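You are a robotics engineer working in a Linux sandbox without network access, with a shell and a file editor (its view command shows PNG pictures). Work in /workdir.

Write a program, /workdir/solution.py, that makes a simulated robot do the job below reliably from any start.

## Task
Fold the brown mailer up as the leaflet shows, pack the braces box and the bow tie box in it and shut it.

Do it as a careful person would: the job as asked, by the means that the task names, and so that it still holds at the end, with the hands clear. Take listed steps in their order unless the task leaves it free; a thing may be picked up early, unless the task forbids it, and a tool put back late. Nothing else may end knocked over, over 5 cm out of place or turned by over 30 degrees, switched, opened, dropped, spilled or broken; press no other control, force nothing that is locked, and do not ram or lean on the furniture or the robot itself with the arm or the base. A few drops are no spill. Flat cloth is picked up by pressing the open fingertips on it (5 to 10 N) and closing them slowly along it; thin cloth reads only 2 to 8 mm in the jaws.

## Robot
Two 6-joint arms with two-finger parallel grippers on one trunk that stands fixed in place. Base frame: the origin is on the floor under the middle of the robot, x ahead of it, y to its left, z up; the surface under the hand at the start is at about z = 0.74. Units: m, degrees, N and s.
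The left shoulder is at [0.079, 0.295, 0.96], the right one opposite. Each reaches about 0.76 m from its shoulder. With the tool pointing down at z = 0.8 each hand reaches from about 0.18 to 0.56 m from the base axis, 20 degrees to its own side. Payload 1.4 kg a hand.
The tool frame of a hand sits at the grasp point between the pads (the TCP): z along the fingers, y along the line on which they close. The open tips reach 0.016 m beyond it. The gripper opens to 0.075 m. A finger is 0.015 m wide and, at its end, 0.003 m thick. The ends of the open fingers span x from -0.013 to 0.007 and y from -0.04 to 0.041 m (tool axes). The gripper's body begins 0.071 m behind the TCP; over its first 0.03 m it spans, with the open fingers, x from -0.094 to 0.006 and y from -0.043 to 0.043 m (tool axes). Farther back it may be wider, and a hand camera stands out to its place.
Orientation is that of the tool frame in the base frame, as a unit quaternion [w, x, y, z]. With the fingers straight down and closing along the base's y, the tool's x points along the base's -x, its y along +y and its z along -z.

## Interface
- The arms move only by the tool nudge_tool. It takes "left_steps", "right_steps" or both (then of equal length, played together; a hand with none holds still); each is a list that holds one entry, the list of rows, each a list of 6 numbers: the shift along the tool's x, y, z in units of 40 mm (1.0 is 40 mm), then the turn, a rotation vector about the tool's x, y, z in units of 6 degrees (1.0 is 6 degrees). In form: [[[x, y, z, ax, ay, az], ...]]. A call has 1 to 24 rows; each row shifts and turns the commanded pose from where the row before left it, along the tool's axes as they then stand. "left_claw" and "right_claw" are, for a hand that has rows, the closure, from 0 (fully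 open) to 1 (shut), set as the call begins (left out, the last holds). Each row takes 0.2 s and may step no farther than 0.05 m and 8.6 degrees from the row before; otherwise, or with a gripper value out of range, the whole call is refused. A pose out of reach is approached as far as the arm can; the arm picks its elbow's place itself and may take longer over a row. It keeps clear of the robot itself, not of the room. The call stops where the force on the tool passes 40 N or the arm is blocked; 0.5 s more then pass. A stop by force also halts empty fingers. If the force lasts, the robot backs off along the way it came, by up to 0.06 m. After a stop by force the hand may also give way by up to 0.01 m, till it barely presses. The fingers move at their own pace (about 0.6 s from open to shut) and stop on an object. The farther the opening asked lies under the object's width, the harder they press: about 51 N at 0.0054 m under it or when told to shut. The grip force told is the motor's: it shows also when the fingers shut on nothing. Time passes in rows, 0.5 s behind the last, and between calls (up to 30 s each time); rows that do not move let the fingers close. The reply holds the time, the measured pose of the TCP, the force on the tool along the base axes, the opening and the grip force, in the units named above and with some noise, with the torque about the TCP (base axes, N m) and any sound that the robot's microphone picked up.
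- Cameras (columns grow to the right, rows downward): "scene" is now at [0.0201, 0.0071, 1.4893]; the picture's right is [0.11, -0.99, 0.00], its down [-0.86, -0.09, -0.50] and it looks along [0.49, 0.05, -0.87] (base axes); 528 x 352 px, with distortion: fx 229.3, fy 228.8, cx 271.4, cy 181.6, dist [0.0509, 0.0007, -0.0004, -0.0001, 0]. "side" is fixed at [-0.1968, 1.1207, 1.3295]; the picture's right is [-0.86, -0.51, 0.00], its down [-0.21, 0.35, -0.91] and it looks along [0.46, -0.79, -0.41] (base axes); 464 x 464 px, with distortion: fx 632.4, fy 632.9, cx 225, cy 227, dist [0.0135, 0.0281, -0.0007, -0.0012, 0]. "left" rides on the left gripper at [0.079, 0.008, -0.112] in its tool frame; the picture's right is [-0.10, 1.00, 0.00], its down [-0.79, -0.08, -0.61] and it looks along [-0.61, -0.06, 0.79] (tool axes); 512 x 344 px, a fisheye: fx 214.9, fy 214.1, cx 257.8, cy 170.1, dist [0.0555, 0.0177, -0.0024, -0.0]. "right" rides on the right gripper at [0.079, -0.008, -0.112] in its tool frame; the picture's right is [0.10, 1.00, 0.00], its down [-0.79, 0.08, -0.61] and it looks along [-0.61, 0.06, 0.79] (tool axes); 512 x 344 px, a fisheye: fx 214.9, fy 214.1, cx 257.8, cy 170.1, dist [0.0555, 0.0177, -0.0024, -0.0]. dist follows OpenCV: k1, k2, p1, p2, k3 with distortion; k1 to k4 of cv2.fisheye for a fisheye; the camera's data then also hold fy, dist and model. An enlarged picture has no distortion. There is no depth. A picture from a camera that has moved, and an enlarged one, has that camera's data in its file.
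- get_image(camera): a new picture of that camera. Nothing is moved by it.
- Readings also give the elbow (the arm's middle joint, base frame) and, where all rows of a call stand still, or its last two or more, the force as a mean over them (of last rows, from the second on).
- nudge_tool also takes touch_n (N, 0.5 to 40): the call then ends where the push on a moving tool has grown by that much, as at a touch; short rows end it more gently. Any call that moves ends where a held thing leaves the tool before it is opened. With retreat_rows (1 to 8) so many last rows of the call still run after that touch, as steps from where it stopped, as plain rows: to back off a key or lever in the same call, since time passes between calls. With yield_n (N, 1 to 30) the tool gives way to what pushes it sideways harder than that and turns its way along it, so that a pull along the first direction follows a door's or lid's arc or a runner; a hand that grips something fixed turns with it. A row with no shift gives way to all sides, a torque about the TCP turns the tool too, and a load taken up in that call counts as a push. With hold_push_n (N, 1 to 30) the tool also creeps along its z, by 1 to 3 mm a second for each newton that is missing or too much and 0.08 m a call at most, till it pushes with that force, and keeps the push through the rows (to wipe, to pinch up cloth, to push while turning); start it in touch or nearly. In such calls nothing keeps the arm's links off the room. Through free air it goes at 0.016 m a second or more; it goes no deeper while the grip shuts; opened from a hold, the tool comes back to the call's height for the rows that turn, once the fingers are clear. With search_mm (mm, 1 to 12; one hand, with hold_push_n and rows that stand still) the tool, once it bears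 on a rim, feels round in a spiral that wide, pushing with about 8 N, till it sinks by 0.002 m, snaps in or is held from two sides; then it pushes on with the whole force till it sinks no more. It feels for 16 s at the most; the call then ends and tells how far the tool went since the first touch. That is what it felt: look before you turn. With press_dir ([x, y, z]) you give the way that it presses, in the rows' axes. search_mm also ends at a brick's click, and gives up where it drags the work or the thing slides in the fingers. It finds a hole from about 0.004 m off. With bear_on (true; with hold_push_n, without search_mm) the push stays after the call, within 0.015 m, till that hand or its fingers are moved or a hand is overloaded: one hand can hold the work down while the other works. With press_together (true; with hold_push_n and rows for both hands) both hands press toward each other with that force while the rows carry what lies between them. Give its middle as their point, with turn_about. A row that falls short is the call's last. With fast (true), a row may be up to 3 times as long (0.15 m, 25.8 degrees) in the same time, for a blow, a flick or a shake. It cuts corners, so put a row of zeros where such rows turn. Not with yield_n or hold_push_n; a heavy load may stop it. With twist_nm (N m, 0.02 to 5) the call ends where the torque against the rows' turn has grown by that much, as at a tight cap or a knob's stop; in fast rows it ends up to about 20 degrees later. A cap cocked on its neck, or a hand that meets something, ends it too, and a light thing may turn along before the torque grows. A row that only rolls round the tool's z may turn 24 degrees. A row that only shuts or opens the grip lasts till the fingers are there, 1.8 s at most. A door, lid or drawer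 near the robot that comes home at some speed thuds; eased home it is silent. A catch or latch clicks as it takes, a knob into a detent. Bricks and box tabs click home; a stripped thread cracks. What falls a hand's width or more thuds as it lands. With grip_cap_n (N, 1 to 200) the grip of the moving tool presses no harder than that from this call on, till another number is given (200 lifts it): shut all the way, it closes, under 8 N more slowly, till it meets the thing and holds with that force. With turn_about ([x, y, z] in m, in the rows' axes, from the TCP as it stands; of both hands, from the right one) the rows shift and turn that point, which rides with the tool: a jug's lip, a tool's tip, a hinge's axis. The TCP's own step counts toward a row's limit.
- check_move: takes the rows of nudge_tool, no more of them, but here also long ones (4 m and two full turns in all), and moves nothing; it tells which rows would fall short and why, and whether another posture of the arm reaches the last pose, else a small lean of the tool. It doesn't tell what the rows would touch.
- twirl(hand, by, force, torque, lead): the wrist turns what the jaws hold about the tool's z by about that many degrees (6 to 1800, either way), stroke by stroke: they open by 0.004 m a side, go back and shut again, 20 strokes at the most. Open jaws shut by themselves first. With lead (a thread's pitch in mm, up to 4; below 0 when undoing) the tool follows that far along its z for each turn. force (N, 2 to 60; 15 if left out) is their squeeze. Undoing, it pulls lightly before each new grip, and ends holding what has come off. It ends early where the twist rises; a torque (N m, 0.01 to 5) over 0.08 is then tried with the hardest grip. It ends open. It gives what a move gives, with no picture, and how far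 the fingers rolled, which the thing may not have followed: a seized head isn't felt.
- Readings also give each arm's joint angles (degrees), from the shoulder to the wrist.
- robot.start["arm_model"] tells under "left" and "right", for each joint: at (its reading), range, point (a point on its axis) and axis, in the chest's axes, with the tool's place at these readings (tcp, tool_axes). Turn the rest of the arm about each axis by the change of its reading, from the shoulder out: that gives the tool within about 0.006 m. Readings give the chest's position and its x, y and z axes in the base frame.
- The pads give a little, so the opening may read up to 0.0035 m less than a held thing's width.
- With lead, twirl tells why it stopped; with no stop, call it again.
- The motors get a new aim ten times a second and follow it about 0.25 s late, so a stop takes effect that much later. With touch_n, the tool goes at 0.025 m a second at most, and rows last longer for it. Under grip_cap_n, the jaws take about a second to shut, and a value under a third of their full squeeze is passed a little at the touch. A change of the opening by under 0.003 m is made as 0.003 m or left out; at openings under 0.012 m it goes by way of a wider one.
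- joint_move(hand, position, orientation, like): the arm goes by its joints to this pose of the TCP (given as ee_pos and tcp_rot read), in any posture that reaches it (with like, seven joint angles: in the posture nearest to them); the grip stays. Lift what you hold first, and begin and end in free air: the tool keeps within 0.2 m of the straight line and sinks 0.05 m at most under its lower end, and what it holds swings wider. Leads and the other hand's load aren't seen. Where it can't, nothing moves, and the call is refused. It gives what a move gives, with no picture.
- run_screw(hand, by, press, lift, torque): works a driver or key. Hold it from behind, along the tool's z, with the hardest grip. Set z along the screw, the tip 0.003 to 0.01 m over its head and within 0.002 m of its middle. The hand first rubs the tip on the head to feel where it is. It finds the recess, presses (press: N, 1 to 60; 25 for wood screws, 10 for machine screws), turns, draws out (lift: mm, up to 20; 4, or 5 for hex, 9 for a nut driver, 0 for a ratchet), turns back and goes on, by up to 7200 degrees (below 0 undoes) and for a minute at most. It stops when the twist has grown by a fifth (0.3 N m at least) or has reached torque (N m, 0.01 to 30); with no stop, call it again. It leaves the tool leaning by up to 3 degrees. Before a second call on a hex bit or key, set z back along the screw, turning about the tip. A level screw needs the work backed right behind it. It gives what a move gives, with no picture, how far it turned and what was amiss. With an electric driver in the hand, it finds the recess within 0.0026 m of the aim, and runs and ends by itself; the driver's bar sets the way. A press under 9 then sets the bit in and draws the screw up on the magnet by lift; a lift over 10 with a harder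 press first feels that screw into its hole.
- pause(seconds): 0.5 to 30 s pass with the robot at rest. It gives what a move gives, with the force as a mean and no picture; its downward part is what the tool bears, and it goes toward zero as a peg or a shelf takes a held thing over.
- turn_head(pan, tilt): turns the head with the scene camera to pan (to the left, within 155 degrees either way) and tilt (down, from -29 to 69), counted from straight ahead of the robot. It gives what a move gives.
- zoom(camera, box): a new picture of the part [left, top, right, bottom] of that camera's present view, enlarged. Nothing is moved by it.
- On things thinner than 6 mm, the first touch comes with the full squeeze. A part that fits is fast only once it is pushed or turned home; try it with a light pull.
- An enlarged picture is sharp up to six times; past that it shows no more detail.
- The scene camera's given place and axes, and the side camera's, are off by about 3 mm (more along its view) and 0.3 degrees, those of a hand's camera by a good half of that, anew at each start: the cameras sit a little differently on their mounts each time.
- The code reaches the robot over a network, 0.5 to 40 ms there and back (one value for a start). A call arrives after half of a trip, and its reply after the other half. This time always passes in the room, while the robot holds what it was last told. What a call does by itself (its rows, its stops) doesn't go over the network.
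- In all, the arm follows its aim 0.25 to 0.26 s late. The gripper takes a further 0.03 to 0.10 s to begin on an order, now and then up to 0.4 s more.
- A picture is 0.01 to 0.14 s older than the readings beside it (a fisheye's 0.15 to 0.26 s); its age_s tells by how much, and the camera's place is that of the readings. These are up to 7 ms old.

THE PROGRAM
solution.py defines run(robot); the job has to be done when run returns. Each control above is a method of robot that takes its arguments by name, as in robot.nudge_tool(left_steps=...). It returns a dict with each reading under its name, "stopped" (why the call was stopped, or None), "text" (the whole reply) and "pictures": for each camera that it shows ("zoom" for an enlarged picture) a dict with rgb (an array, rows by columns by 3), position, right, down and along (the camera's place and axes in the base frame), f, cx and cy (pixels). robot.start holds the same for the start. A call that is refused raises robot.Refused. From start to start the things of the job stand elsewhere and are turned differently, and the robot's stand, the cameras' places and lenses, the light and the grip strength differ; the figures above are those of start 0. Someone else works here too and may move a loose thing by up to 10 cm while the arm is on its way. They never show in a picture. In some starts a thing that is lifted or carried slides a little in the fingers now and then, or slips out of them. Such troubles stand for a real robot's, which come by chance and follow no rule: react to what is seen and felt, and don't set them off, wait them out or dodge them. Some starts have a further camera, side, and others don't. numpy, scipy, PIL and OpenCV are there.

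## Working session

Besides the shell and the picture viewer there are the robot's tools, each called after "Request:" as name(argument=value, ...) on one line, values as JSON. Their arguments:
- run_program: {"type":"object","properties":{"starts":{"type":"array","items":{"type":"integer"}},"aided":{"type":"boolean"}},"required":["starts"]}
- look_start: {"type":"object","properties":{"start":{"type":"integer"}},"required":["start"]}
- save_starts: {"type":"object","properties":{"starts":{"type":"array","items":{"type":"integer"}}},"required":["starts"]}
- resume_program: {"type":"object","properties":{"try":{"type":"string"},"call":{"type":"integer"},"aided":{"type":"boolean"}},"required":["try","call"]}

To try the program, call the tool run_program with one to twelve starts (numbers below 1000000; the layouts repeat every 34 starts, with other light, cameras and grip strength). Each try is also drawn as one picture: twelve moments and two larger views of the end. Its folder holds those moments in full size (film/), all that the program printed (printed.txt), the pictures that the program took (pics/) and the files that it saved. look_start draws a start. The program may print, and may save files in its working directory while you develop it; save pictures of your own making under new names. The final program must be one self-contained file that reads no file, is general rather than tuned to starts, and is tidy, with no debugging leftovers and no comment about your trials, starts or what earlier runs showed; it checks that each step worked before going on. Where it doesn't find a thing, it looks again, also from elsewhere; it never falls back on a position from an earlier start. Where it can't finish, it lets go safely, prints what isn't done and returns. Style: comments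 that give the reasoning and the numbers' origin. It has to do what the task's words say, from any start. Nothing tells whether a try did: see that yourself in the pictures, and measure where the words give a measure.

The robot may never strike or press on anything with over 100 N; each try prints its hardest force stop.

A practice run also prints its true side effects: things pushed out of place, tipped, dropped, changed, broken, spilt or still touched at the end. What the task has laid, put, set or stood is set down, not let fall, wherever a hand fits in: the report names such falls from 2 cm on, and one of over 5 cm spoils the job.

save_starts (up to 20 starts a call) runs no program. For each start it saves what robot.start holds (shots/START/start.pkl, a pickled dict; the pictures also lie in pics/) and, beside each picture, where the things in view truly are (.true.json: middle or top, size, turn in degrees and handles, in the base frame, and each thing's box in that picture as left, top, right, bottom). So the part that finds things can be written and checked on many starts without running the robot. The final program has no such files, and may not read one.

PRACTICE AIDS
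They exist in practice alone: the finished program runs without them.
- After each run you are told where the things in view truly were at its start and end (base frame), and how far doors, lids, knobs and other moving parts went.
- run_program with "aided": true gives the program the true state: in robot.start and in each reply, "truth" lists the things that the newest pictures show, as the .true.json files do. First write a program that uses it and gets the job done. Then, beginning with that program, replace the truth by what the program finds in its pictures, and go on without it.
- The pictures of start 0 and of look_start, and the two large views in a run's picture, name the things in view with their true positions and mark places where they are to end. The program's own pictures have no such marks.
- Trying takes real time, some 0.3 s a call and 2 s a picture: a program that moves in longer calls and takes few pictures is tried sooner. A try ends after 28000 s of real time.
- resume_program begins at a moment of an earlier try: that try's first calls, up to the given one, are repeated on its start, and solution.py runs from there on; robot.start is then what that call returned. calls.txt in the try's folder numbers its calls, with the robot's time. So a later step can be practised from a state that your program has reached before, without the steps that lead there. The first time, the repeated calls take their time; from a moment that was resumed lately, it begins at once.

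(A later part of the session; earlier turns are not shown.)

Request:
run_program(starts=[117,118,119,120,121,122,123,124,125,146])

```text
start 117: the program ran to its end; ended at 966 s after 630 calls; force stops 0; side effects: none; picture: runs/144_start117/film.png
truly, at the start (base frame, m): brown mailer middle [0.519, -0.137, 0.741], turned 28.0 degrees; braces box middle [0.564, -0.394, 0.749], turned 14.0 degrees; brown mailer inside top [0.517, -0.134, 0.743], turned 28.0 degrees; bow tie box middle [0.505, 0.376, 0.749], turned 108.0 degrees; brown mailer left inner wall middle [0.35, -0.227, 0.741], turned to 0.0 degrees (shut 90.0, open 0.0); brown mailer left wall top middle [0.38, -0.211, 0.741], turned to 0.0 degrees (shut 90.0, open 0.0); brown mailer left outer wall middle [0.409, -0.195, 0.741], turned to -0.0 degrees (shut 90.0, open 0.0); brown mailer left back ear middle [0.377, -0.115, 0.741], turned to 0.0 degrees (shut 90.0, open 0.0); brown mailer left front ear middle [0.458, -0.267, 0.741], turned to -0.0 degrees (shut 90.0, open 0.0); brown mailer left lid wing middle [0.346, -0.033, 0.741], turned to 0.0 degrees (shut 90.0, open 0.0); brown mailer back wall middle [0.478, -0.06, 0.741], turned to -0.0 degrees (shut 90.0, open 0.0); brown mailer front wall middle [0.56, -0.214, 0.741], turned to 0.0 degrees (shut 90.0, open 0.0); brown mailer lid middle [0.438, 0.015, 0.741], turned to -0.0 degrees (shut 90.0, open 0.0); brown mailer tuck flap middle [0.4, 0.087, 0.741], turned to -0.0 degrees (shut 90.0, open 0.0); brown mailer right back ear middle [0.58, -0.008, 0.741], turned to 0.0 degrees (shut 90.0, open 0.0); brown mailer right outer wall middle [0.629, -0.079, 0.741], turned to -0.0 degrees (shut 90.0, open 0.0)
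truly, at the end (base frame, m): brown mailer middle [0.382, 0.001, 0.741], turned -93.0 degrees; braces box middle [0.381, 0.002, 0.752], turned 88.0 degrees; brown mailer inside top [0.386, 0.001, 0.743], turned -93.0 degrees; bow tie box middle [0.382, 0.006, 0.77], turned -93.0 degrees; brown mailer left wall top middle [0.386, 0.091, 0.803], turned to 82.0 degrees (shut 90.0, open 0.0); brown mailer right wall top middle [0.377, -0.089, 0.803], turned to 87.1 degrees (shut 90.0, open 0.0); brown mailer left front ear middle [0.354, 0.093, 0.771], turned to 89.5 degrees (shut 90.0, open 0.0); brown mailer left outer wall middle [0.387, 0.094, 0.772], turned to 89.6 degrees (shut 90.0, open 0.0); brown mailer left inner wall middle [0.386, 0.087, 0.773], turned to 97.3 degrees (shut 90.0, open 0.0); brown mailer left lid wing middle [0.386, 0.082, 0.778], turned to 92.7 degrees (shut 90.0, open 0.0); brown mailer right front ear middle [0.345, -0.087, 0.771], turned to 89.5 degrees (shut 90.0, open 0.0); brown mailer right outer wall middle [0.377, -0.092, 0.772], turned to 89.6 degrees (shut 90.0, open 0.0); brown mailer left back ear middle [0.417, 0.089, 0.77], turned to 89.5 degrees (shut 90.0, open 0.0); brown mailer right inner wall middle [0.377, -0.085, 0.773], turned to 92.2 degrees (shut 90.0, open 0.0); brown mailer right lid wing middle [0.378, -0.08, 0.778], turned to 92.4 degrees (shut 90.0, open 0.0); brown mailer right back ear middle [0.408, -0.091, 0.77], turned to 89.5 degrees (shut 90.0, open 0.0)
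truly, parts that move: brown mailer left inner wall turns from 90 (shut) to 0 (open) degrees: 0 at the start, -0.1 to 105.9 on the way, 97.3 at the end; brown mailer left wall top turns from 90 (shut) to 0 (open) degrees: 0 at the start, -0.1 to 98.4 on the way, 82 at the end; brown mailer left outer wall turns from 90 (shut) to 0 (open) degrees: -0 at the start, -0 to 90.4 on the way, 89.6 at the end; brown mailer left back ear turns from 90 (shut) to 0 (open) degrees: 0 at the start, -47.6 to 139.9 on the way, 89.5 at the end; brown mailer left front ear turns from 90 (shut) to 0 (open) degrees: -0 at the start, -5.7 to 145 on the way, 89.5 at the end; brown mailer left lid wing turns from 90 (shut) to 0 (open) degrees: 0 at the start, 0 to 157 on the way, 92.7 at the end; brown mailer back wall turns from 90 (shut) to 0 (open) degrees: -0 at the start, -0.2 to 153.6 on the way, 91.2 at the end; brown mailer front wall turns from 90 (shut) to 0 (open) degrees: 0 at the start, 0 to 141.2 on the way, 89.1 at the end
The mailer is folded, packed and shut.

start 118: the program ran to its end; ended at 976 s after 642 calls; force stops 0; side effects: none; picture: runs/144_start118/film.png
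truly, at the start (base frame, m): brown mailer middle [0.395, 0.028, 0.741], turned -44.0 degrees; braces box middle [0.38, -0.296, 0.749], turned 103.0 degrees; brown mailer inside top [0.397, 0.031, 0.743], turned -44.0 degrees; bow tie box middle [0.487, 0.408, 0.749], turned 73.0 degrees; brown mailer front wall middle [0.334, -0.034, 0.741], turned to 0.0 degrees (shut 90.0, open 0.0); brown mailer right front ear middle [0.418, -0.113, 0.741], turned to -0.0 degrees (shut 90.0, open 0.0); brown mailer left front ear middle [0.253, 0.047, 0.741], turned to -0.0 degrees (shut 90.0, open 0.0); brown mailer right outer wall middle [0.484, -0.058, 0.741], turned to -0.0 degrees (shut 90.0, open 0.0); brown mailer right wall top middle [0.508, -0.081, 0.741], turned to 0.0 degrees (shut 90.0, open 0.0); brown mailer right inner wall middle [0.532, -0.104, 0.741], turned to 0.0 degrees (shut 90.0, open 0.0); brown mailer left outer wall middle [0.306, 0.115, 0.741], turned to -0.0 degrees (shut 90.0, open 0.0); brown mailer back wall middle [0.455, 0.091, 0.741], turned to -0.0 degrees (shut 90.0, open 0.0); brown mailer right back ear middle [0.537, 0.01, 0.741], turned to 0.0 degrees (shut 90.0, open 0.0); brown mailer left wall top middle [0.281, 0.138, 0.741], turned to 0.0 degrees (shut 90.0, open 0.0); brown mailer left inner wall middle [0.257, 0.161, 0.741], turned to 0.0 degrees (shut 90.0, open 0.0); brown mailer left back ear middle [0.372, 0.17, 0.741], turned to 0.0 degrees (shut 90.0, open 0.0)
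truly, at the end (base frame, m): brown mailer middle [0.371, 0.004, 0.741], turned -89.0 degrees; braces box middle [0.37, 0.003, 0.752], turned 91.0 degrees; brown mailer inside top [0.375, 0.004, 0.743], turned -89.0 degrees; bow tie box middle [0.373, 0.005, 0.77], turned -89.0 degrees; brown mailer left wall top middle [0.369, 0.094, 0.803], turned to 90.3 degrees (shut 90.0, open 0.0); brown mailer right wall top middle [0.373, -0.086, 0.803], turned to 86.7 degrees (shut 90.0, open 0.0); brown mailer right front ear middle [0.341, -0.087, 0.771], turned to 89.5 degrees (shut 90.0, open 0.0); brown mailer left front ear middle [0.337, 0.093, 0.771], turned to 89.5 degrees (shut 90.0, open 0.0); brown mailer left outer wall middle [0.369, 0.097, 0.772], turned to 89.5 degrees (shut 90.0, open 0.0); brown mailer right outer wall middle [0.373, -0.09, 0.772], turned to 89.6 degrees (shut 90.0, open 0.0); brown mailer left inner wall middle [0.369, 0.09, 0.772], turned to 89.1 degrees (shut 90.0, open 0.0); brown mailer right inner wall middle [0.373, -0.083, 0.773], turned to 92.6 degrees (shut 90.0, open 0.0); brown mailer left lid wing middle [0.37, 0.085, 0.778], turned to 92.8 degrees (shut 90.0, open 0.0); brown mailer right lid wing middle [0.373, -0.077, 0.778], turned to 92.9 degrees (shut 90.0, open 0.0); brown mailer left back ear middle [0.4, 0.095, 0.77], turned to 89.5 degrees (shut 90.0, open 0.0); brown mailer right back ear middle [0.404, -0.086, 0.77], turned to 89.5 degrees (shut 90.0, open 0.0)
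truly, parts that move: brown mailer front wall turns from 90 (shut) to 0 (open) degrees: 0 at the start, 0 to 146.4 on the way, 89.1 at the end; brown mailer right front ear turns from 90 (shut) to 0 (open) degrees: -0 at the start, -27.6 to 146.3 on the way, 89.5 at the end; brown mailer left front ear turns from 90 (shut) to 0 (open) degrees: -0 at the start, -19.8 to 144.4 on the way, 89.5 at the end; brown mailer right outer wall turns from 90 (shut) to 0 (open) degrees: -0 at the start, -0.2 to 90.4 on the way, 89.6 at the end; brown mailer right wall top turns from 90 (shut) to 0 (open) degrees: 0 at the start, -0.2 to 98 on the way, 86.7 at the end; brown mailer right inner wall turns from 90 (shut) to 0 (open) degrees: 0 at the start, -2.1 to 109.1 on the way, 92.6 at the end; brown mailer left outer wall turns from 90 (shut) to 0 (open) degrees: -0 at the start, -0 to 90.4 on the way, 89.5 at the end; brown mailer back wall turns from 90 (shut) to 0 (open) degrees: -0 at the start, -0.2 to 153.4 on the way, 91.3 at the end
The mailer is folded, packed and shut.

start 119: the program ran to its end; ended at 945 s after 622 calls; force stops 0; side effects: none; picture: runs/144_start119/film.png
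truly, at the start (base frame, m): brown mailer middle [0.453, 0.07, 0.741], turned -151.0 degrees; braces box middle [0.453, -0.288, 0.749], turned -117.0 degrees; brown mailer inside top [0.455, 0.067, 0.743], turned -151.0 degrees; bow tie box middle [0.425, 0.322, 0.749], turned 155.0 degrees; brown mailer right back ear middle [0.394, -0.061, 0.741], turned to 0.0 degrees (shut 90.0, open 0.0); brown mailer right inner wall middle [0.286, -0.023, 0.741], turned to 0.0 degrees (shut 90.0, open 0.0); brown mailer right wall top middle [0.315, -0.006, 0.741], turned to 0.0 degrees (shut 90.0, open 0.0); brown mailer right outer wall middle [0.345, 0.01, 0.741], turned to -0.0 degrees (shut 90.0, open 0.0); brown mailer right lid wing middle [0.446, -0.132, 0.741], turned to 0.0 degrees (shut 90.0, open 0.0); brown mailer right front ear middle [0.311, 0.089, 0.741], turned to -0.0 degrees (shut 90.0, open 0.0); brown mailer back wall middle [0.496, -0.006, 0.741], turned to -0.0 degrees (shut 90.0, open 0.0); brown mailer lid middle [0.537, -0.081, 0.741], turned to -0.0 degrees (shut 90.0, open 0.0); brown mailer tuck flap middle [0.577, -0.152, 0.741], turned to -0.0 degrees (shut 90.0, open 0.0); brown mailer front wall middle [0.411, 0.146, 0.741], turned to 0.0 degrees (shut 90.0, open 0.0); brown mailer left lid wing middle [0.629, -0.031, 0.741], turned to 0.0 degrees (shut 90.0, open 0.0); brown mailer left back ear middle [0.595, 0.051, 0.741], turned to 0.0 degrees (shut 90.0, open 0.0)
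truly, at the end (base frame, m): brown mailer middle [0.379, -0.001, 0.741], turned -91.0 degrees; braces box middle [0.379, -0.004, 0.752], turned -91.0 degrees; brown mailer inside top [0.383, -0.001, 0.743], turned -91.0 degrees; bow tie box middle [0.381, -0.001, 0.77], turned 89.0 degrees; brown mailer right wall top middle [0.378, -0.091, 0.803], turned to 89.5 degrees (shut 90.0, open 0.0); brown mailer left wall top middle [0.38, 0.089, 0.803], turned to 88.7 degrees (shut 90.0, open 0.0); brown mailer left front ear middle [0.348, 0.089, 0.771], turned to 89.5 degrees (shut 90.0, open 0.0); brown mailer right front ear middle [0.346, -0.091, 0.771], turned to 89.5 degrees (shut 90.0, open 0.0); brown mailer right outer wall middle [0.378, -0.095, 0.772], turned to 89.5 degrees (shut 90.0, open 0.0); brown mailer left outer wall middle [0.38, 0.092, 0.772], turned to 89.5 degrees (shut 90.0, open 0.0); brown mailer right inner wall middle [0.378, -0.088, 0.773], turned to 89.9 degrees (shut 90.0, open 0.0); brown mailer left inner wall middle [0.38, 0.085, 0.773], turned to 90.6 degrees (shut 90.0, open 0.0); brown mailer right lid wing middle [0.379, -0.082, 0.778], turned to 93.5 degrees (shut 90.0, open 0.0); brown mailer left lid wing middle [0.381, 0.08, 0.778], turned to 93.4 degrees (shut 90.0, open 0.0); brown mailer left back ear middle [0.411, 0.089, 0.77], turned to 89.5 degrees (shut 90.0, open 0.0)
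truly, parts that move: brown mailer right back ear turns from 90 (shut) to 0 (open) degrees: 0 at the start, -50.8 to 138.8 on the way, 89.5 at the end; brown mailer right inner wall turns from 90 (shut) to 0 (open) degrees: 0 at the start, -1.9 to 111.9 on the way, 89.9 at the end; brown mailer right wall top turns from 90 (shut) to 0 (open) degrees: 0 at the start, -0.1 to 98 on the way, 89.5 at the end; brown mailer right outer wall turns from 90 (shut) to 0 (open) degrees: -0 at the start, -0.2 to 90.4 on the way, 89.5 at the end; brown mailer right lid wing turns from 90 (shut) to 0 (open) degrees: 0 at the start, 0 to 158.6 on the way, 93.5 at the end; brown mailer right front ear turns from 90 (shut) to 0 (open) degrees: -0 at the start, -27.3 to 146.7 on the way, 89.5 at the end; brown mailer back wall turns from 90 (shut) to 0 (open) degrees: -0 at the start, -0.3 to 153.8 on the way, 91.2 at the end; brown mailer lid turns from 90 (shut) to 0 (open) degrees: -0 at the start, -74.8 to 91.2 on the way, 91 at the end
The mailer is folded, packed and shut.

start 120: the program ran to its end; ended at 987 s after 653 calls; force stops 1, the hardest at 40 N; side effects: none; picture: runs/144_start120/film.png
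truly, at the start (base frame, m): brown mailer middle [0.39, -0.023, 0.741], turned -71.0 degrees; braces box middle [0.448, -0.342, 0.749], turned 10.0 degrees; brown mailer inside top [0.394, -0.022, 0.743], turned -71.0 degrees; bow tie box middle [0.579, 0.23, 0.749], turned -99.0 degrees; brown mailer right front ear middle [0.347, -0.16, 0.741], turned to -0.0 degrees (shut 90.0, open 0.0); brown mailer right outer wall middle [0.431, -0.141, 0.741], turned to -0.0 degrees (shut 90.0, open 0.0); brown mailer right wall top middle [0.442, -0.173, 0.741], turned to 0.0 degrees (shut 90.0, open 0.0); brown mailer right inner wall middle [0.452, -0.204, 0.741], turned to 0.0 degrees (shut 90.0, open 0.0); brown mailer front wall middle [0.308, -0.052, 0.741], turned to 0.0 degrees (shut 90.0, open 0.0); brown mailer right back ear middle [0.509, -0.104, 0.741], turned to 0.0 degrees (shut 90.0, open 0.0); brown mailer back wall middle [0.473, 0.005, 0.741], turned to -0.0 degrees (shut 90.0, open 0.0); brown mailer left front ear middle [0.272, 0.057, 0.741], turned to -0.0 degrees (shut 90.0, open 0.0); brown mailer right lid wing middle [0.588, -0.066, 0.741], turned to 0.0 degrees (shut 90.0, open 0.0); brown mailer left outer wall middle [0.35, 0.094, 0.741], turned to -0.0 degrees (shut 90.0, open 0.0); brown mailer lid middle [0.553, 0.033, 0.741], turned to -0.0 degrees (shut 90.0, open 0.0); brown mailer left inner wall middle [0.328, 0.157, 0.741], turned to 0.0 degrees (shut 90.0, open 0.0)
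truly, at the end (base frame, m): brown mailer middle [0.378, 0.001, 0.741], turned -91.0 degrees; braces box middle [0.377, -0.002, 0.752], turned 89.0 degrees; brown mailer inside top [0.382, 0.001, 0.743], turned -91.0 degrees; bow tie box middle [0.381, 0.002, 0.77], turned 89.0 degrees; brown mailer right wall top middle [0.377, -0.089, 0.803], turned to 81.8 degrees (shut 90.0, open 0.0); brown mailer left wall top middle [0.379, 0.091, 0.803], turned to 88.1 degrees (shut 90.0, open 0.0); brown mailer left front ear middle [0.347, 0.091, 0.771], turned to 89.5 degrees (shut 90.0, open 0.0); brown mailer right front ear middle [0.345, -0.089, 0.771], turned to 89.5 degrees (shut 90.0, open 0.0); brown mailer right outer wall middle [0.377, -0.093, 0.772], turned to 89.6 degrees (shut 90.0, open 0.0); brown mailer left outer wall middle [0.379, 0.094, 0.772], turned to 89.5 degrees (shut 90.0, open 0.0); brown mailer right inner wall middle [0.377, -0.086, 0.773], turned to 97.4 degrees (shut 90.0, open 0.0); brown mailer left inner wall middle [0.379, 0.087, 0.773], turned to 91.3 degrees (shut 90.0, open 0.0); brown mailer right lid wing middle [0.377, -0.08, 0.778], turned to 93.3 degrees (shut 90.0, open 0.0); brown mailer left lid wing middle [0.379, 0.082, 0.778], turned to 93.2 degrees (shut 90.0, open 0.0); brown mailer right back ear middle [0.408, -0.09, 0.77], turned to 89.5 degrees (shut 90.0, open 0.0); brown mailer left back ear middle [0.409, 0.091, 0.77], turned to 89.5 degrees (shut 90.0, open 0.0)
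truly, parts that move: brown mailer right front ear turns from 90 (shut) to 0 (open) degrees: -0 at the start, -27.7 to 147.1 on the way, 89.5 at the end; brown mailer right outer wall turns from 90 (shut) to 0 (open) degrees: -0 at the start, -0.2 to 90.4 on the way, 89.6 at the end; brown mailer right wall top turns from 90 (shut) to 0 (open) degrees: 0 at the start, -0.2 to 98.9 on the way, 81.8 at the end; brown mailer right inner wall turns from 90 (shut) to 0 (open) degrees: 0 at the start, -2.3 to 109.2 on the way, 97.4 at the end; brown mailer front wall turns from 90 (shut) to 0 (open) degrees: 0 at the start, 0 to 146.5 on the way, 89.1 at the end; brown mailer right back ear turns from 90 (shut) to 0 (open) degrees: 0 at the start, -49.2 to 139.3 on the way, 89.5 at the end; brown mailer back wall turns from 90 (shut) to 0 (open) degrees: -0 at the start, -0.3 to 153.4 on the way, 91.3 at the end; brown mailer left front ear turns from 90 (shut) to 0 (open) degrees: -0 at the start, -19.9 to 145.6 on the way, 89.5 at the end
The mailer is folded, packed and shut.

start 121: the program ran to its end; ended at 1036 s after 680 calls; force stops 4, the hardest at 40 N; side effects: none; picture: runs/144_start121/film.png
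truly, at the start (base frame, m): brown mailer middle [0.353, 0.096, 0.741], turned 38.0 degrees; braces box middle [0.46, -0.17, 0.749], turned 164.0 degrees; brown mailer inside top [0.35, 0.099, 0.743], turned 38.0 degrees; bow tie box middle [0.495, 0.344, 0.749], turned 132.0 degrees; brown mailer left front ear middle [0.316, -0.043, 0.741], turned to -0.0 degrees (shut 90.0, open 0.0); brown mailer left wall top middle [0.229, -0.002, 0.741], turned to 0.0 degrees (shut 90.0, open 0.0); brown mailer left outer wall middle [0.256, 0.019, 0.741], turned to -0.0 degrees (shut 90.0, open 0.0); brown mailer left inner wall middle [0.203, -0.023, 0.741], turned to 0.0 degrees (shut 90.0, open 0.0); brown mailer left back ear middle [0.21, 0.092, 0.741], turned to 0.0 degrees (shut 90.0, open 0.0); brown mailer front wall middle [0.407, 0.028, 0.741], turned to 0.0 degrees (shut 90.0, open 0.0); brown mailer back wall middle [0.299, 0.164, 0.741], turned to -0.0 degrees (shut 90.0, open 0.0); brown mailer left lid wing middle [0.163, 0.167, 0.741], turned to 0.0 degrees (shut 90.0, open 0.0); brown mailer right front ear middle [0.496, 0.1, 0.741], turned to -0.0 degrees (shut 90.0, open 0.0); brown mailer lid middle [0.246, 0.231, 0.741], turned to -0.0 degrees (shut 90.0, open 0.0); brown mailer right outer wall middle [0.45, 0.173, 0.741], turned to -0.0 degrees (shut 90.0, open 0.0); brown mailer right lid wing middle [0.327, 0.296, 0.741], turned to 0.0 degrees (shut 90.0, open 0.0)
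truly, at the end (base frame, m): brown mailer middle [0.372, 0.001, 0.741], turned -90.0 degrees; braces box middle [0.371, 0.002, 0.752], turned -89.0 degrees; brown mailer inside top [0.376, 0.001, 0.743], turned -90.0 degrees; bow tie box middle [0.373, 0.004, 0.77], turned 90.0 degrees; brown mailer right wall top middle [0.372, -0.09, 0.803], turned to 89.7 degrees (shut 90.0, open 0.0); brown mailer left wall top middle [0.372, 0.091, 0.803], turned to 89.2 degrees (shut 90.0, open 0.0); brown mailer right front ear middle [0.34, -0.089, 0.771], turned to 89.5 degrees (shut 90.0, open 0.0); brown mailer right outer wall middle [0.372, -0.093, 0.772], turned to 89.5 degrees (shut 90.0, open 0.0); brown mailer left front ear middle [0.34, 0.091, 0.771], turned to 89.5 degrees (shut 90.0, open 0.0); brown mailer left outer wall middle [0.372, 0.094, 0.772], turned to 89.5 degrees (shut 90.0, open 0.0); brown mailer right inner wall middle [0.372, -0.086, 0.773], turned to 89.6 degrees (shut 90.0, open 0.0); brown mailer left inner wall middle [0.372, 0.087, 0.773], turned to 90.1 degrees (shut 90.0, open 0.0); brown mailer right lid wing middle [0.372, -0.08, 0.778], turned to 93.3 degrees (shut 90.0, open 0.0); brown mailer left lid wing middle [0.373, 0.081, 0.778], turned to 93.4 degrees (shut 90.0, open 0.0); brown mailer right back ear middle [0.403, -0.089, 0.77], turned to 89.5 degrees (shut 90.0, open 0.0); brown mailer left back ear middle [0.403, 0.091, 0.77], turned to 89.5 degrees (shut 90.0, open 0.0)
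truly, parts that move: brown mailer left front ear turns from 90 (shut) to 0 (open) degrees: -0 at the start, -19.1 to 143 on the way, 89.5 at the end; brown mailer left wall top turns from 90 (shut) to 0 (open) degrees: 0 at the start, 0 to 98.6 on the way, 89.2 at the end; brown mailer left outer wall turns from 90 (shut) to 0 (open) degrees: -0 at the start, -0 to 90.4 on the way, 89.5 at the end; brown mailer left inner wall turns from 90 (shut) to 0 (open) degrees: 0 at the start, 0 to 109.3 on the way, 90.1 at the end; brown mailer left back ear turns from 90 (shut) to 0 (open) degrees: 0 at the start, -47.3 to 142.2 on the way, 89.5 at the end; brown mailer front wall turns from 90 (shut) to 0 (open) degrees: 0 at the start, 0 to 146.3 on the way, 89.1 at the end; brown mailer back wall turns from 90 (shut) to 0 (open) degrees: -0 at the start, -0.2 to 153.5 on the way, 91.3 at the end; brown mailer left lid wing turns from 90 (shut) to 0 (open) degrees: 0 at the start, 0 to 158.1 on the way, 93.4 at the end
The mailer is folded, packed and shut.

start 122: the program ran to its end; ended at 962 s after 627 calls; force stops 0; side effects: none; picture: runs/144_start122/film.png
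truly, at the start (base frame, m): brown mailer middle [0.427, 0.084, 0.741], turned -65.0 degrees; braces box middle [0.435, -0.225, 0.749], turned -173.0 degrees; brown mailer inside top [0.431, 0.086, 0.743], turned -65.0 degrees; bow tie box middle [0.479, 0.365, 0.749], turned 11.0 degrees; brown mailer front wall middle [0.348, 0.047, 0.741], turned to 0.0 degrees (shut 90.0, open 0.0); brown mailer right front ear middle [0.397, -0.056, 0.741], turned to -0.0 degrees (shut 90.0, open 0.0); brown mailer left front ear middle [0.301, 0.152, 0.741], turned to -0.0 degrees (shut 90.0, open 0.0); brown mailer right outer wall middle [0.479, -0.029, 0.741], turned to -0.0 degrees (shut 90.0, open 0.0); brown mailer right wall top middle [0.493, -0.059, 0.741], turned to 0.0 degrees (shut 90.0, open 0.0); brown mailer right inner wall middle [0.507, -0.09, 0.741], turned to 0.0 degrees (shut 90.0, open 0.0); brown mailer left outer wall middle [0.375, 0.196, 0.741], turned to -0.0 degrees (shut 90.0, open 0.0); brown mailer left wall top middle [0.361, 0.227, 0.741], turned to 0.0 degrees (shut 90.0, open 0.0); brown mailer back wall middle [0.506, 0.121, 0.741], turned to -0.0 degrees (shut 90.0, open 0.0); brown mailer right back ear middle [0.553, 0.016, 0.741], turned to 0.0 degrees (shut 90.0, open 0.0); brown mailer left inner wall middle [0.347, 0.257, 0.741], turned to 0.0 degrees (shut 90.0, open 0.0); brown mailer left back ear middle [0.456, 0.224, 0.741], turned to 0.0 degrees (shut 90.0, open 0.0)
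truly, at the end (base frame, m): brown mailer middle [0.379, -0.005, 0.741], turned -91.0 degrees; braces box middle [0.377, -0.01, 0.752], turned -91.0 degrees; brown mailer inside top [0.383, -0.005, 0.743], turned -91.0 degrees; bow tie box middle [0.377, -0.003, 0.77], turned -92.0 degrees; brown mailer right wall top middle [0.376, -0.096, 0.803], turned to 82.1 degrees (shut 90.0, open 0.0); brown mailer left wall top middle [0.381, 0.085, 0.803], turned to 86.5 degrees (shut 90.0, open 0.0); brown mailer right front ear middle [0.345, -0.095, 0.771], turned to 89.5 degrees (shut 90.0, open 0.0); brown mailer right outer wall middle [0.376, -0.099, 0.772], turned to 89.6 degrees (shut 90.0, open 0.0); brown mailer left front ear middle [0.349, 0.085, 0.771], turned to 89.5 degrees (shut 90.0, open 0.0); brown mailer left outer wall middle [0.381, 0.088, 0.772], turned to 89.6 degrees (shut 90.0, open 0.0); brown mailer right inner wall middle [0.377, -0.092, 0.773], turned to 97.2 degrees (shut 90.0, open 0.0); brown mailer right lid wing middle [0.377, -0.086, 0.778], turned to 93.6 degrees (shut 90.0, open 0.0); brown mailer left inner wall middle [0.381, 0.081, 0.773], turned to 92.8 degrees (shut 90.0, open 0.0); brown mailer right back ear middle [0.407, -0.096, 0.77], turned to 89.5 degrees (shut 90.0, open 0.0); brown mailer left lid wing middle [0.381, 0.075, 0.778], turned to 93.6 degrees (shut 90.0, open 0.0); brown mailer left back ear middle [0.412, 0.084, 0.77], turned to 89.5 degrees (shut 90.0, open 0.0)
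truly, parts that move: brown mailer front wall turns from 90 (shut) to 0 (open) degrees: 0 at the start, 0 to 146.5 on the way, 89.1 at the end; brown mailer right front ear turns from 90 (shut) to 0 (open) degrees: -0 at the start, -27.6 to 150.6 on the way, 89.5 at the end; brown mailer left front ear turns from 90 (shut) to 0 (open) degrees: -0 at the start, -19.8 to 147.7 on the way, 89.5 at the end; brown mailer right outer wall turns from 90 (shut) to 0 (open) degrees: -0 at the start, -0.2 to 90.4 on the way, 89.6 at the end; brown mailer right wall top turns from 90 (shut) to 0 (open) degrees: 0 at the start, -0.1 to 98.2 on the way, 82.1 at the end; brown mailer right inner wall turns from 90 (shut) to 0 (open) degrees: 0 at the start, -2.2 to 109.5 on the way, 97.2 at the end; brown mailer left outer wall turns from 90 (shut) to 0 (open) degrees: -0 at the start, -0 to 90.4 on the way, 89.6 at the end; brown mailer left wall top turns from 90 (shut) to 0 (open) degrees: 0 at the start, -0.2 to 98.7 on the way, 86.5 at the end
The mailer is folded, packed and shut.

start 123: the program ran to its end; ended at 974 s after 647 calls; force stops 1, the hardest at 41 N; side effects: none; picture: runs/144_start123/film.png
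truly, at the start (base frame, m): brown mailer middle [0.439, -0.086, 0.741], turned -85.0 degrees; braces box middle [0.559, -0.339, 0.749], turned -162.0 degrees; brown mailer inside top [0.443, -0.085, 0.743], turned -85.0 degrees; bow tie box middle [0.437, 0.261, 0.749], turned 67.0 degrees; brown mailer left front ear middle [0.344, 0.022, 0.741], turned to -0.0 degrees (shut 90.0, open 0.0); brown mailer left wall top middle [0.426, 0.072, 0.741], turned to 0.0 degrees (shut 90.0, open 0.0); brown mailer left inner wall middle [0.423, 0.105, 0.741], turned to 0.0 degrees (shut 90.0, open 0.0); brown mailer left outer wall middle [0.428, 0.038, 0.741], turned to -0.0 degrees (shut 90.0, open 0.0); brown mailer front wall middle [0.353, -0.093, 0.741], turned to 0.0 degrees (shut 90.0, open 0.0); brown mailer left back ear middle [0.515, 0.036, 0.741], turned to 0.0 degrees (shut 90.0, open 0.0); brown mailer back wall middle [0.526, -0.078, 0.741], turned to -0.0 degrees (shut 90.0, open 0.0); brown mailer left lid wing middle [0.603, 0.033, 0.741], turned to 0.0 degrees (shut 90.0, open 0.0); brown mailer right front ear middle [0.363, -0.207, 0.741], turned to -0.0 degrees (shut 90.0, open 0.0); brown mailer right outer wall middle [0.45, -0.209, 0.741], turned to -0.0 degrees (shut 90.0, open 0.0); brown mailer lid middle [0.611, -0.071, 0.741], turned to -0.0 degrees (shut 90.0, open 0.0); brown mailer right inner wall middle [0.455, -0.276, 0.741], turned to 0.0 degrees (shut 90.0, open 0.0)
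truly, at the end (base frame, m): brown mailer middle [0.38, 0.005, 0.741], turned -91.0 degrees; braces box middle [0.376, 0.003, 0.752], turned -91.0 degrees; brown mailer inside top [0.384, 0.005, 0.743], turned -91.0 degrees; bow tie box middle [0.377, 0.003, 0.77], turned -92.0 degrees; brown mailer left wall top middle [0.381, 0.095, 0.802], turned to 90.5 degrees (shut 90.0, open 0.0); brown mailer left front ear middle [0.35, 0.095, 0.771], turned to 89.5 degrees (shut 90.0, open 0.0); brown mailer left outer wall middle [0.382, 0.098, 0.772], turned to 89.5 degrees (shut 90.0, open 0.0); brown mailer right wall top middle [0.378, -0.086, 0.803], turned to 84.5 degrees (shut 90.0, open 0.0); brown mailer left inner wall middle [0.381, 0.091, 0.772], turned to 88.9 degrees (shut 90.0, open 0.0); brown mailer left lid wing middle [0.382, 0.085, 0.778], turned to 93.5 degrees (shut 90.0, open 0.0); brown mailer left back ear middle [0.412, 0.094, 0.77], turned to 89.5 degrees (shut 90.0, open 0.0); brown mailer right front ear middle [0.346, -0.085, 0.771], turned to 89.5 degrees (shut 90.0, open 0.0); brown mailer right outer wall middle [0.378, -0.089, 0.772], turned to 89.6 degrees (shut 90.0, open 0.0); brown mailer right inner wall middle [0.378, -0.082, 0.773], turned to 94.8 degrees (shut 90.0, open 0.0); brown mailer right lid wing middle [0.378, -0.076, 0.778], turned to 93.5 degrees (shut 90.0, open 0.0)
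truly, parts that move: brown mailer left front ear turns from 90 (shut) to 0 (open) degrees: -0 at the start, -23.9 to 147.5 on the way, 89.5 at the end; brown mailer left wall top turns from 90 (shut) to 0 (open) degrees: 0 at the start, 0 to 98.5 on the way, 90.5 at the end; brown mailer left inner wall turns from 90 (shut) to 0 (open) degrees: 0 at the start, -0.1 to 107.9 on the way, 88.9 at the end; brown mailer left outer wall turns from 90 (shut) to 0 (open) degrees: -0 at the start, -0 to 90.4 on the way, 89.5 at the end; brown mailer front wall turns from 90 (shut) to 0 (open) degrees: 0 at the start, 0 to 147.8 on the way, 89.1 at the end; brown mailer left back ear turns from 90 (shut) to 0 (open) degrees: 0 at the start, -47.3 to 135.4 on the way, 89.5 at the end; brown mailer back wall turns from 90 (shut) to 0 (open) degrees: -0 at the start, -0.3 to 153.7 on the way, 91.2 at the end; brown mailer left lid wing turns from 90 (shut) to 0 (open) degrees: 0 at the start, 0 to 158.2 on the way, 93.5 at the end
The mailer is folded, packed and shut.

start 124: the program ran to its end; ended at 944 s after 605 calls; force stops 0; side effects: none; picture: runs/144_start124/film.png
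truly, at the start (base frame, m): brown mailer middle [0.406, -0.064, 0.741], turned 33.0 degrees; braces box middle [0.365, -0.403, 0.749], turned -88.0 degrees; brown mailer inside top [0.404, -0.061, 0.743], turned 33.0 degrees; bow tie box middle [0.398, 0.392, 0.749], turned 108.0 degrees; brown mailer left wall top middle [0.273, -0.149, 0.741], turned to 0.0 degrees (shut 90.0, open 0.0); brown mailer left outer wall middle [0.302, -0.131, 0.741], turned to -0.0 degrees (shut 90.0, open 0.0); brown mailer left inner wall middle [0.245, -0.167, 0.741], turned to 0.0 degrees (shut 90.0, open 0.0); brown mailer left front ear middle [0.356, -0.198, 0.741], turned to -0.0 degrees (shut 90.0, open 0.0); brown mailer left back ear middle [0.263, -0.054, 0.741], turned to 0.0 degrees (shut 90.0, open 0.0); brown mailer front wall middle [0.453, -0.137, 0.741], turned to 0.0 degrees (shut 90.0, open 0.0); brown mailer back wall middle [0.359, 0.009, 0.741], turned to -0.0 degrees (shut 90.0, open 0.0); brown mailer left lid wing middle [0.224, 0.025, 0.741], turned to 0.0 degrees (shut 90.0, open 0.0); brown mailer lid middle [0.313, 0.081, 0.741], turned to -0.0 degrees (shut 90.0, open 0.0); brown mailer right front ear middle [0.549, -0.074, 0.741], turned to -0.0 degrees (shut 90.0, open 0.0); brown mailer right outer wall middle [0.51, 0.003, 0.741], turned to -0.0 degrees (shut 90.0, open 0.0); brown mailer right back ear middle [0.456, 0.07, 0.741], turned to 0.0 degrees (shut 90.0, open 0.0)
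truly, at the end (base frame, m): brown mailer middle [0.38, -0.006, 0.741], turned -91.0 degrees; braces box middle [0.377, -0.007, 0.752], turned 88.0 degrees; brown mailer inside top [0.384, -0.006, 0.743], turned -91.0 degrees; bow tie box middle [0.377, -0.005, 0.77], turned 88.0 degrees; brown mailer left wall top middle [0.382, 0.084, 0.803], turned to 90.0 degrees (shut 90.0, open 0.0); brown mailer right wall top middle [0.377, -0.096, 0.803], turned to 89.3 degrees (shut 90.0, open 0.0); brown mailer left front ear middle [0.35, 0.085, 0.771], turned to 89.5 degrees (shut 90.0, open 0.0); brown mailer left outer wall middle [0.382, 0.088, 0.772], turned to 89.5 degrees (shut 90.0, open 0.0); brown mailer right front ear middle [0.345, -0.095, 0.771], turned to 89.5 degrees (shut 90.0, open 0.0); brown mailer right outer wall middle [0.377, -0.099, 0.772], turned to 89.5 degrees (shut 90.0, open 0.0); brown mailer left inner wall middle [0.382, 0.081, 0.773], turned to 89.3 degrees (shut 90.0, open 0.0); brown mailer right inner wall middle [0.377, -0.092, 0.773], turned to 90.1 degrees (shut 90.0, open 0.0); brown mailer left lid wing middle [0.382, 0.075, 0.778], turned to 94.1 degrees (shut 90.0, open 0.0); brown mailer right lid wing middle [0.378, -0.087, 0.778], turned to 92.6 degrees (shut 90.0, open 0.0); brown mailer right back ear middle [0.408, -0.097, 0.77], turned to 89.5 degrees (shut 90.0, open 0.0); brown mailer left back ear middle [0.413, 0.083, 0.77], turned to 89.5 degrees (shut 90.0, open 0.0)
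truly, parts that move: brown mailer left wall top turns from 90 (shut) to 0 (open) degrees: 0 at the start, -0.2 to 99.5 on the way, 90 at the end; brown mailer left outer wall turns from 90 (shut) to 0 (open) degrees: -0 at the start, -0 to 90.4 on the way, 89.5 at the end; brown mailer left inner wall turns from 90 (shut) to 0 (open) degrees: 0 at the start, -0.1 to 108.7 on the way, 89.3 at the end; brown mailer left front ear turns from 90 (shut) to 0 (open) degrees: -0 at the start, -6.6 to 148.7 on the way, 89.5 at the end; brown mailer left back ear turns from 90 (shut) to 0 (open) degrees: 0 at the start, -48.4 to 138.5 on the way, 89.5 at the end; brown mailer front wall turns from 90 (shut) to 0 (open) degrees: 0 at the start, 0 to 141.6 on the way, 89.1 at the end; brown mailer back wall turns from 90 (shut) to 0 (open) degrees: -0 at the start, -0.2 to 153.9 on the way, 91.2 at the end; brown mailer left lid wing turns from 90 (shut) to 0 (open) degrees: 0 at the start, 0 to 159.7 on the way, 94.1 at the end
The mailer is folded, packed and shut.

start 125: the program ran to its end; ended at 909 s after 598 calls; force stops 0; side effects: none; picture: runs/144_start125/film.png
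truly, at the start (base frame, m): brown mailer middle [0.317, 0.029, 0.741], turned -60.0 degrees; braces box middle [0.439, -0.297, 0.749], turned 148.0 degrees; brown mailer inside top [0.32, 0.031, 0.743], turned -60.0 degrees; bow tie box middle [0.42, 0.385, 0.749], turned 136.0 degrees; brown mailer right front ear middle [0.301, -0.113, 0.741], turned to -0.0 degrees (shut 90.0, open 0.0); brown mailer right outer wall middle [0.379, -0.078, 0.741], turned to -0.0 degrees (shut 90.0, open 0.0); brown mailer right wall top middle [0.397, -0.107, 0.741], turned to 0.0 degrees (shut 90.0, open 0.0); brown mailer right inner wall middle [0.413, -0.136, 0.741], turned to 0.0 degrees (shut 90.0, open 0.0); brown mailer front wall middle [0.242, -0.015, 0.741], turned to 0.0 degrees (shut 90.0, open 0.0); brown mailer left outer wall middle [0.254, 0.136, 0.741], turned to -0.0 degrees (shut 90.0, open 0.0); brown mailer left back ear middle [0.333, 0.172, 0.741], turned to 0.0 degrees (shut 90.0, open 0.0); brown mailer left wall top middle [0.237, 0.165, 0.741], turned to 0.0 degrees (shut 90.0, open 0.0); brown mailer left inner wall middle [0.22, 0.194, 0.741], turned to 0.0 degrees (shut 90.0, open 0.0); brown mailer right back ear middle [0.449, -0.027, 0.741], turned to 0.0 degrees (shut 90.0, open 0.0); brown mailer back wall middle [0.392, 0.073, 0.741], turned to -0.0 degrees (shut 90.0, open 0.0); brown mailer left front ear middle [0.185, 0.085, 0.741], turned to -0.0 degrees (shut 90.0, open 0.0)
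truly, at the end (base frame, m): brown mailer middle [0.378, 0.008, 0.741], turned -92.0 degrees; braces box middle [0.377, 0.006, 0.752], turned -91.0 degrees; brown mailer inside top [0.382, 0.008, 0.743], turned -92.0 degrees; bow tie box middle [0.379, 0.007, 0.77], turned 88.0 degrees; brown mailer left wall top middle [0.381, 0.098, 0.803], turned to 87.1 degrees (shut 90.0, open 0.0); brown mailer right wall top middle [0.375, -0.082, 0.803], turned to 82.0 degrees (shut 90.0, open 0.0); brown mailer left front ear middle [0.349, 0.099, 0.771], turned to 89.5 degrees (shut 90.0, open 0.0); brown mailer left outer wall middle [0.381, 0.102, 0.772], turned to 89.6 degrees (shut 90.0, open 0.0); brown mailer right outer wall middle [0.375, -0.085, 0.772], turned to 89.6 degrees (shut 90.0, open 0.0); brown mailer right front ear middle [0.343, -0.081, 0.771], turned to 89.5 degrees (shut 90.0, open 0.0); brown mailer left inner wall middle [0.38, 0.095, 0.773], turned to 92.3 degrees (shut 90.0, open 0.0); brown mailer right inner wall middle [0.375, -0.078, 0.773], turned to 97.2 degrees (shut 90.0, open 0.0); brown mailer left lid wing middle [0.381, 0.089, 0.778], turned to 93.4 degrees (shut 90.0, open 0.0); brown mailer right lid wing middle [0.376, -0.072, 0.778], turned to 93.2 degrees (shut 90.0, open 0.0); brown mailer right back ear middle [0.406, -0.083, 0.77], turned to 89.5 degrees (shut 90.0, open 0.0); brown mailer left back ear middle [0.411, 0.097, 0.77], turned to 89.5 degrees (shut 90.0, open 0.0)
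truly, parts that move: brown mailer right front ear turns from 90 (shut) to 0 (open) degrees: -0 at the start, -21.6 to 149.1 on the way, 89.5 at the end; brown mailer right outer wall turns from 90 (shut) to 0 (open) degrees: -0 at the start, -0.2 to 90.4 on the way, 89.6 at the end; brown mailer right wall top turns from 90 (shut) to 0 (open) degrees: 0 at the start, -0.1 to 98.2 on the way, 82 at the end; brown mailer right inner wall turns from 90 (shut) to 0 (open) degrees: 0 at the start, -1.9 to 114.4 on the way, 97.2 at the end; brown mailer front wall turns from 90 (shut) to 0 (open) degrees: 0 at the start, 0 to 144.3 on the way, 89.2 at the end; brown mailer left outer wall turns from 90 (shut) to 0 (open) degrees: -0 at the start, -0 to 90.4 on the way, 89.6 at the end; brown mailer left back ear turns from 90 (shut) to 0 (open) degrees: 0 at the start, -49 to 142.7 on the way, 89.5 at the end; brown mailer left wall top turns from 90 (shut) to 0 (open) degrees: 0 at the start, 0 to 98.2 on the way, 87.1 at the end
The mailer is folded, packed and shut.

start 146: the program ran to its end; ended at 963 s after 629 calls; force stops 0; side effects: none; picture: runs/144_start146/film.png
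truly, at the start (base frame, m): brown mailer middle [0.464, 0.006, 0.741], turned -58.0 degrees; braces box middle [0.47, -0.401, 0.749], turned 28.0 degrees; brown mailer inside top [0.468, 0.008, 0.743], turned -58.0 degrees; bow tie box middle [0.655, 0.305, 0.749], turned 65.0 degrees; brown mailer front wall middle [0.391, -0.039, 0.741], turned to 0.0 degrees (shut 90.0, open 0.0); brown mailer right front ear middle [0.452, -0.136, 0.741], turned to -0.0 degrees (shut 90.0, open 0.0); brown mailer left front ear middle [0.331, 0.059, 0.741], turned to -0.0 degrees (shut 90.0, open 0.0); brown mailer right outer wall middle [0.53, -0.099, 0.741], turned to -0.0 degrees (shut 90.0, open 0.0); brown mailer right wall top middle [0.548, -0.128, 0.741], turned to 0.0 degrees (shut 90.0, open 0.0); brown mailer left outer wall middle [0.399, 0.112, 0.741], turned to -0.0 degrees (shut 90.0, open 0.0); brown mailer right inner wall middle [0.565, -0.156, 0.741], turned to 0.0 degrees (shut 90.0, open 0.0); brown mailer left wall top middle [0.381, 0.14, 0.741], turned to 0.0 degrees (shut 90.0, open 0.0); brown mailer left inner wall middle [0.363, 0.169, 0.741], turned to 0.0 degrees (shut 90.0, open 0.0); brown mailer back wall middle [0.538, 0.052, 0.741], turned to -0.0 degrees (shut 90.0, open 0.0); brown mailer right back ear middle [0.598, -0.046, 0.741], turned to 0.0 degrees (shut 90.0, open 0.0); brown mailer left back ear middle [0.476, 0.149, 0.741], turned to 0.0 degrees (shut 90.0, open 0.0)
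truly, at the end (base frame, m): brown mailer middle [0.37, 0.002, 0.741], turned -94.0 degrees; braces box middle [0.37, -0.001, 0.752], turned 86.0 degrees; brown mailer inside top [0.374, 0.002, 0.743], turned -94.0 degrees; bow tie box middle [0.368, 0.005, 0.77], turned -94.0 degrees; brown mailer left wall top middle [0.376, 0.092, 0.803], turned to 83.9 degrees (shut 90.0, open 0.0); brown mailer right wall top middle [0.365, -0.088, 0.803], turned to 90.2 degrees (shut 90.0, open 0.0); brown mailer left front ear middle [0.344, 0.094, 0.771], turned to 89.5 degrees (shut 90.0, open 0.0); brown mailer left outer wall middle [0.376, 0.096, 0.772], turned to 89.6 degrees (shut 90.0, open 0.0); brown mailer left inner wall middle [0.376, 0.088, 0.773], turned to 95.4 degrees (shut 90.0, open 0.0); brown mailer left lid wing middle [0.376, 0.084, 0.778], turned to 89.1 degrees (shut 90.0, open 0.0); brown mailer right outer wall middle [0.364, -0.091, 0.772], turned to 89.5 degrees (shut 90.0, open 0.0); brown mailer right front ear middle [0.333, -0.086, 0.771], turned to 89.5 degrees (shut 90.0, open 0.0); brown mailer right inner wall middle [0.365, -0.084, 0.772], turned to 89.1 degrees (shut 90.0, open 0.0); brown mailer left back ear middle [0.407, 0.09, 0.77], turned to 89.5 degrees (shut 90.0, open 0.0); brown mailer right lid wing middle [0.366, -0.078, 0.778], turned to 93.6 degrees (shut 90.0, open 0.0); brown mailer right back ear middle [0.395, -0.09, 0.77], turned to 89.5 degrees (shut 90.0, open 0.0)
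truly, parts that move: brown mailer front wall turns from 90 (shut) to 0 (open) degrees: 0 at the start, -0.1 to 143.5 on the way, 89.2 at the end; brown mailer right front ear turns from 90 (shut) to 0 (open) degrees: -0 at the start, -19.2 to 148.4 on the way, 89.5 at the end; brown mailer left front ear turns from 90 (shut) to 0 (open) degrees: -0 at the start, -11.4 to 148.2 on the way, 89.5 at the end; brown mailer right outer wall turns from 90 (shut) to 0 (open) degrees: -0 at the start, -0.3 to 90.4 on the way, 89.5 at the end; brown mailer right wall top turns from 90 (shut) to 0 (open) degrees: 0 at the start, 0 to 97.5 on the way, 90.2 at the end; brown mailer left outer wall turns from 90 (shut) to 0 (open) degrees: -0 at the start, -0 to 90.4 on the way, 89.6 at the end; brown mailer right inner wall turns from 90 (shut) to 0 (open) degrees: 0 at the start, -1.9 to 109.6 on the way, 89.1 at the end; brown mailer left wall top turns from 90 (shut) to 0 (open) degrees: 0 at the start, -0.1 to 99.1 on the way, 83.9 at the end
The mailer is folded, packed and shut.
```

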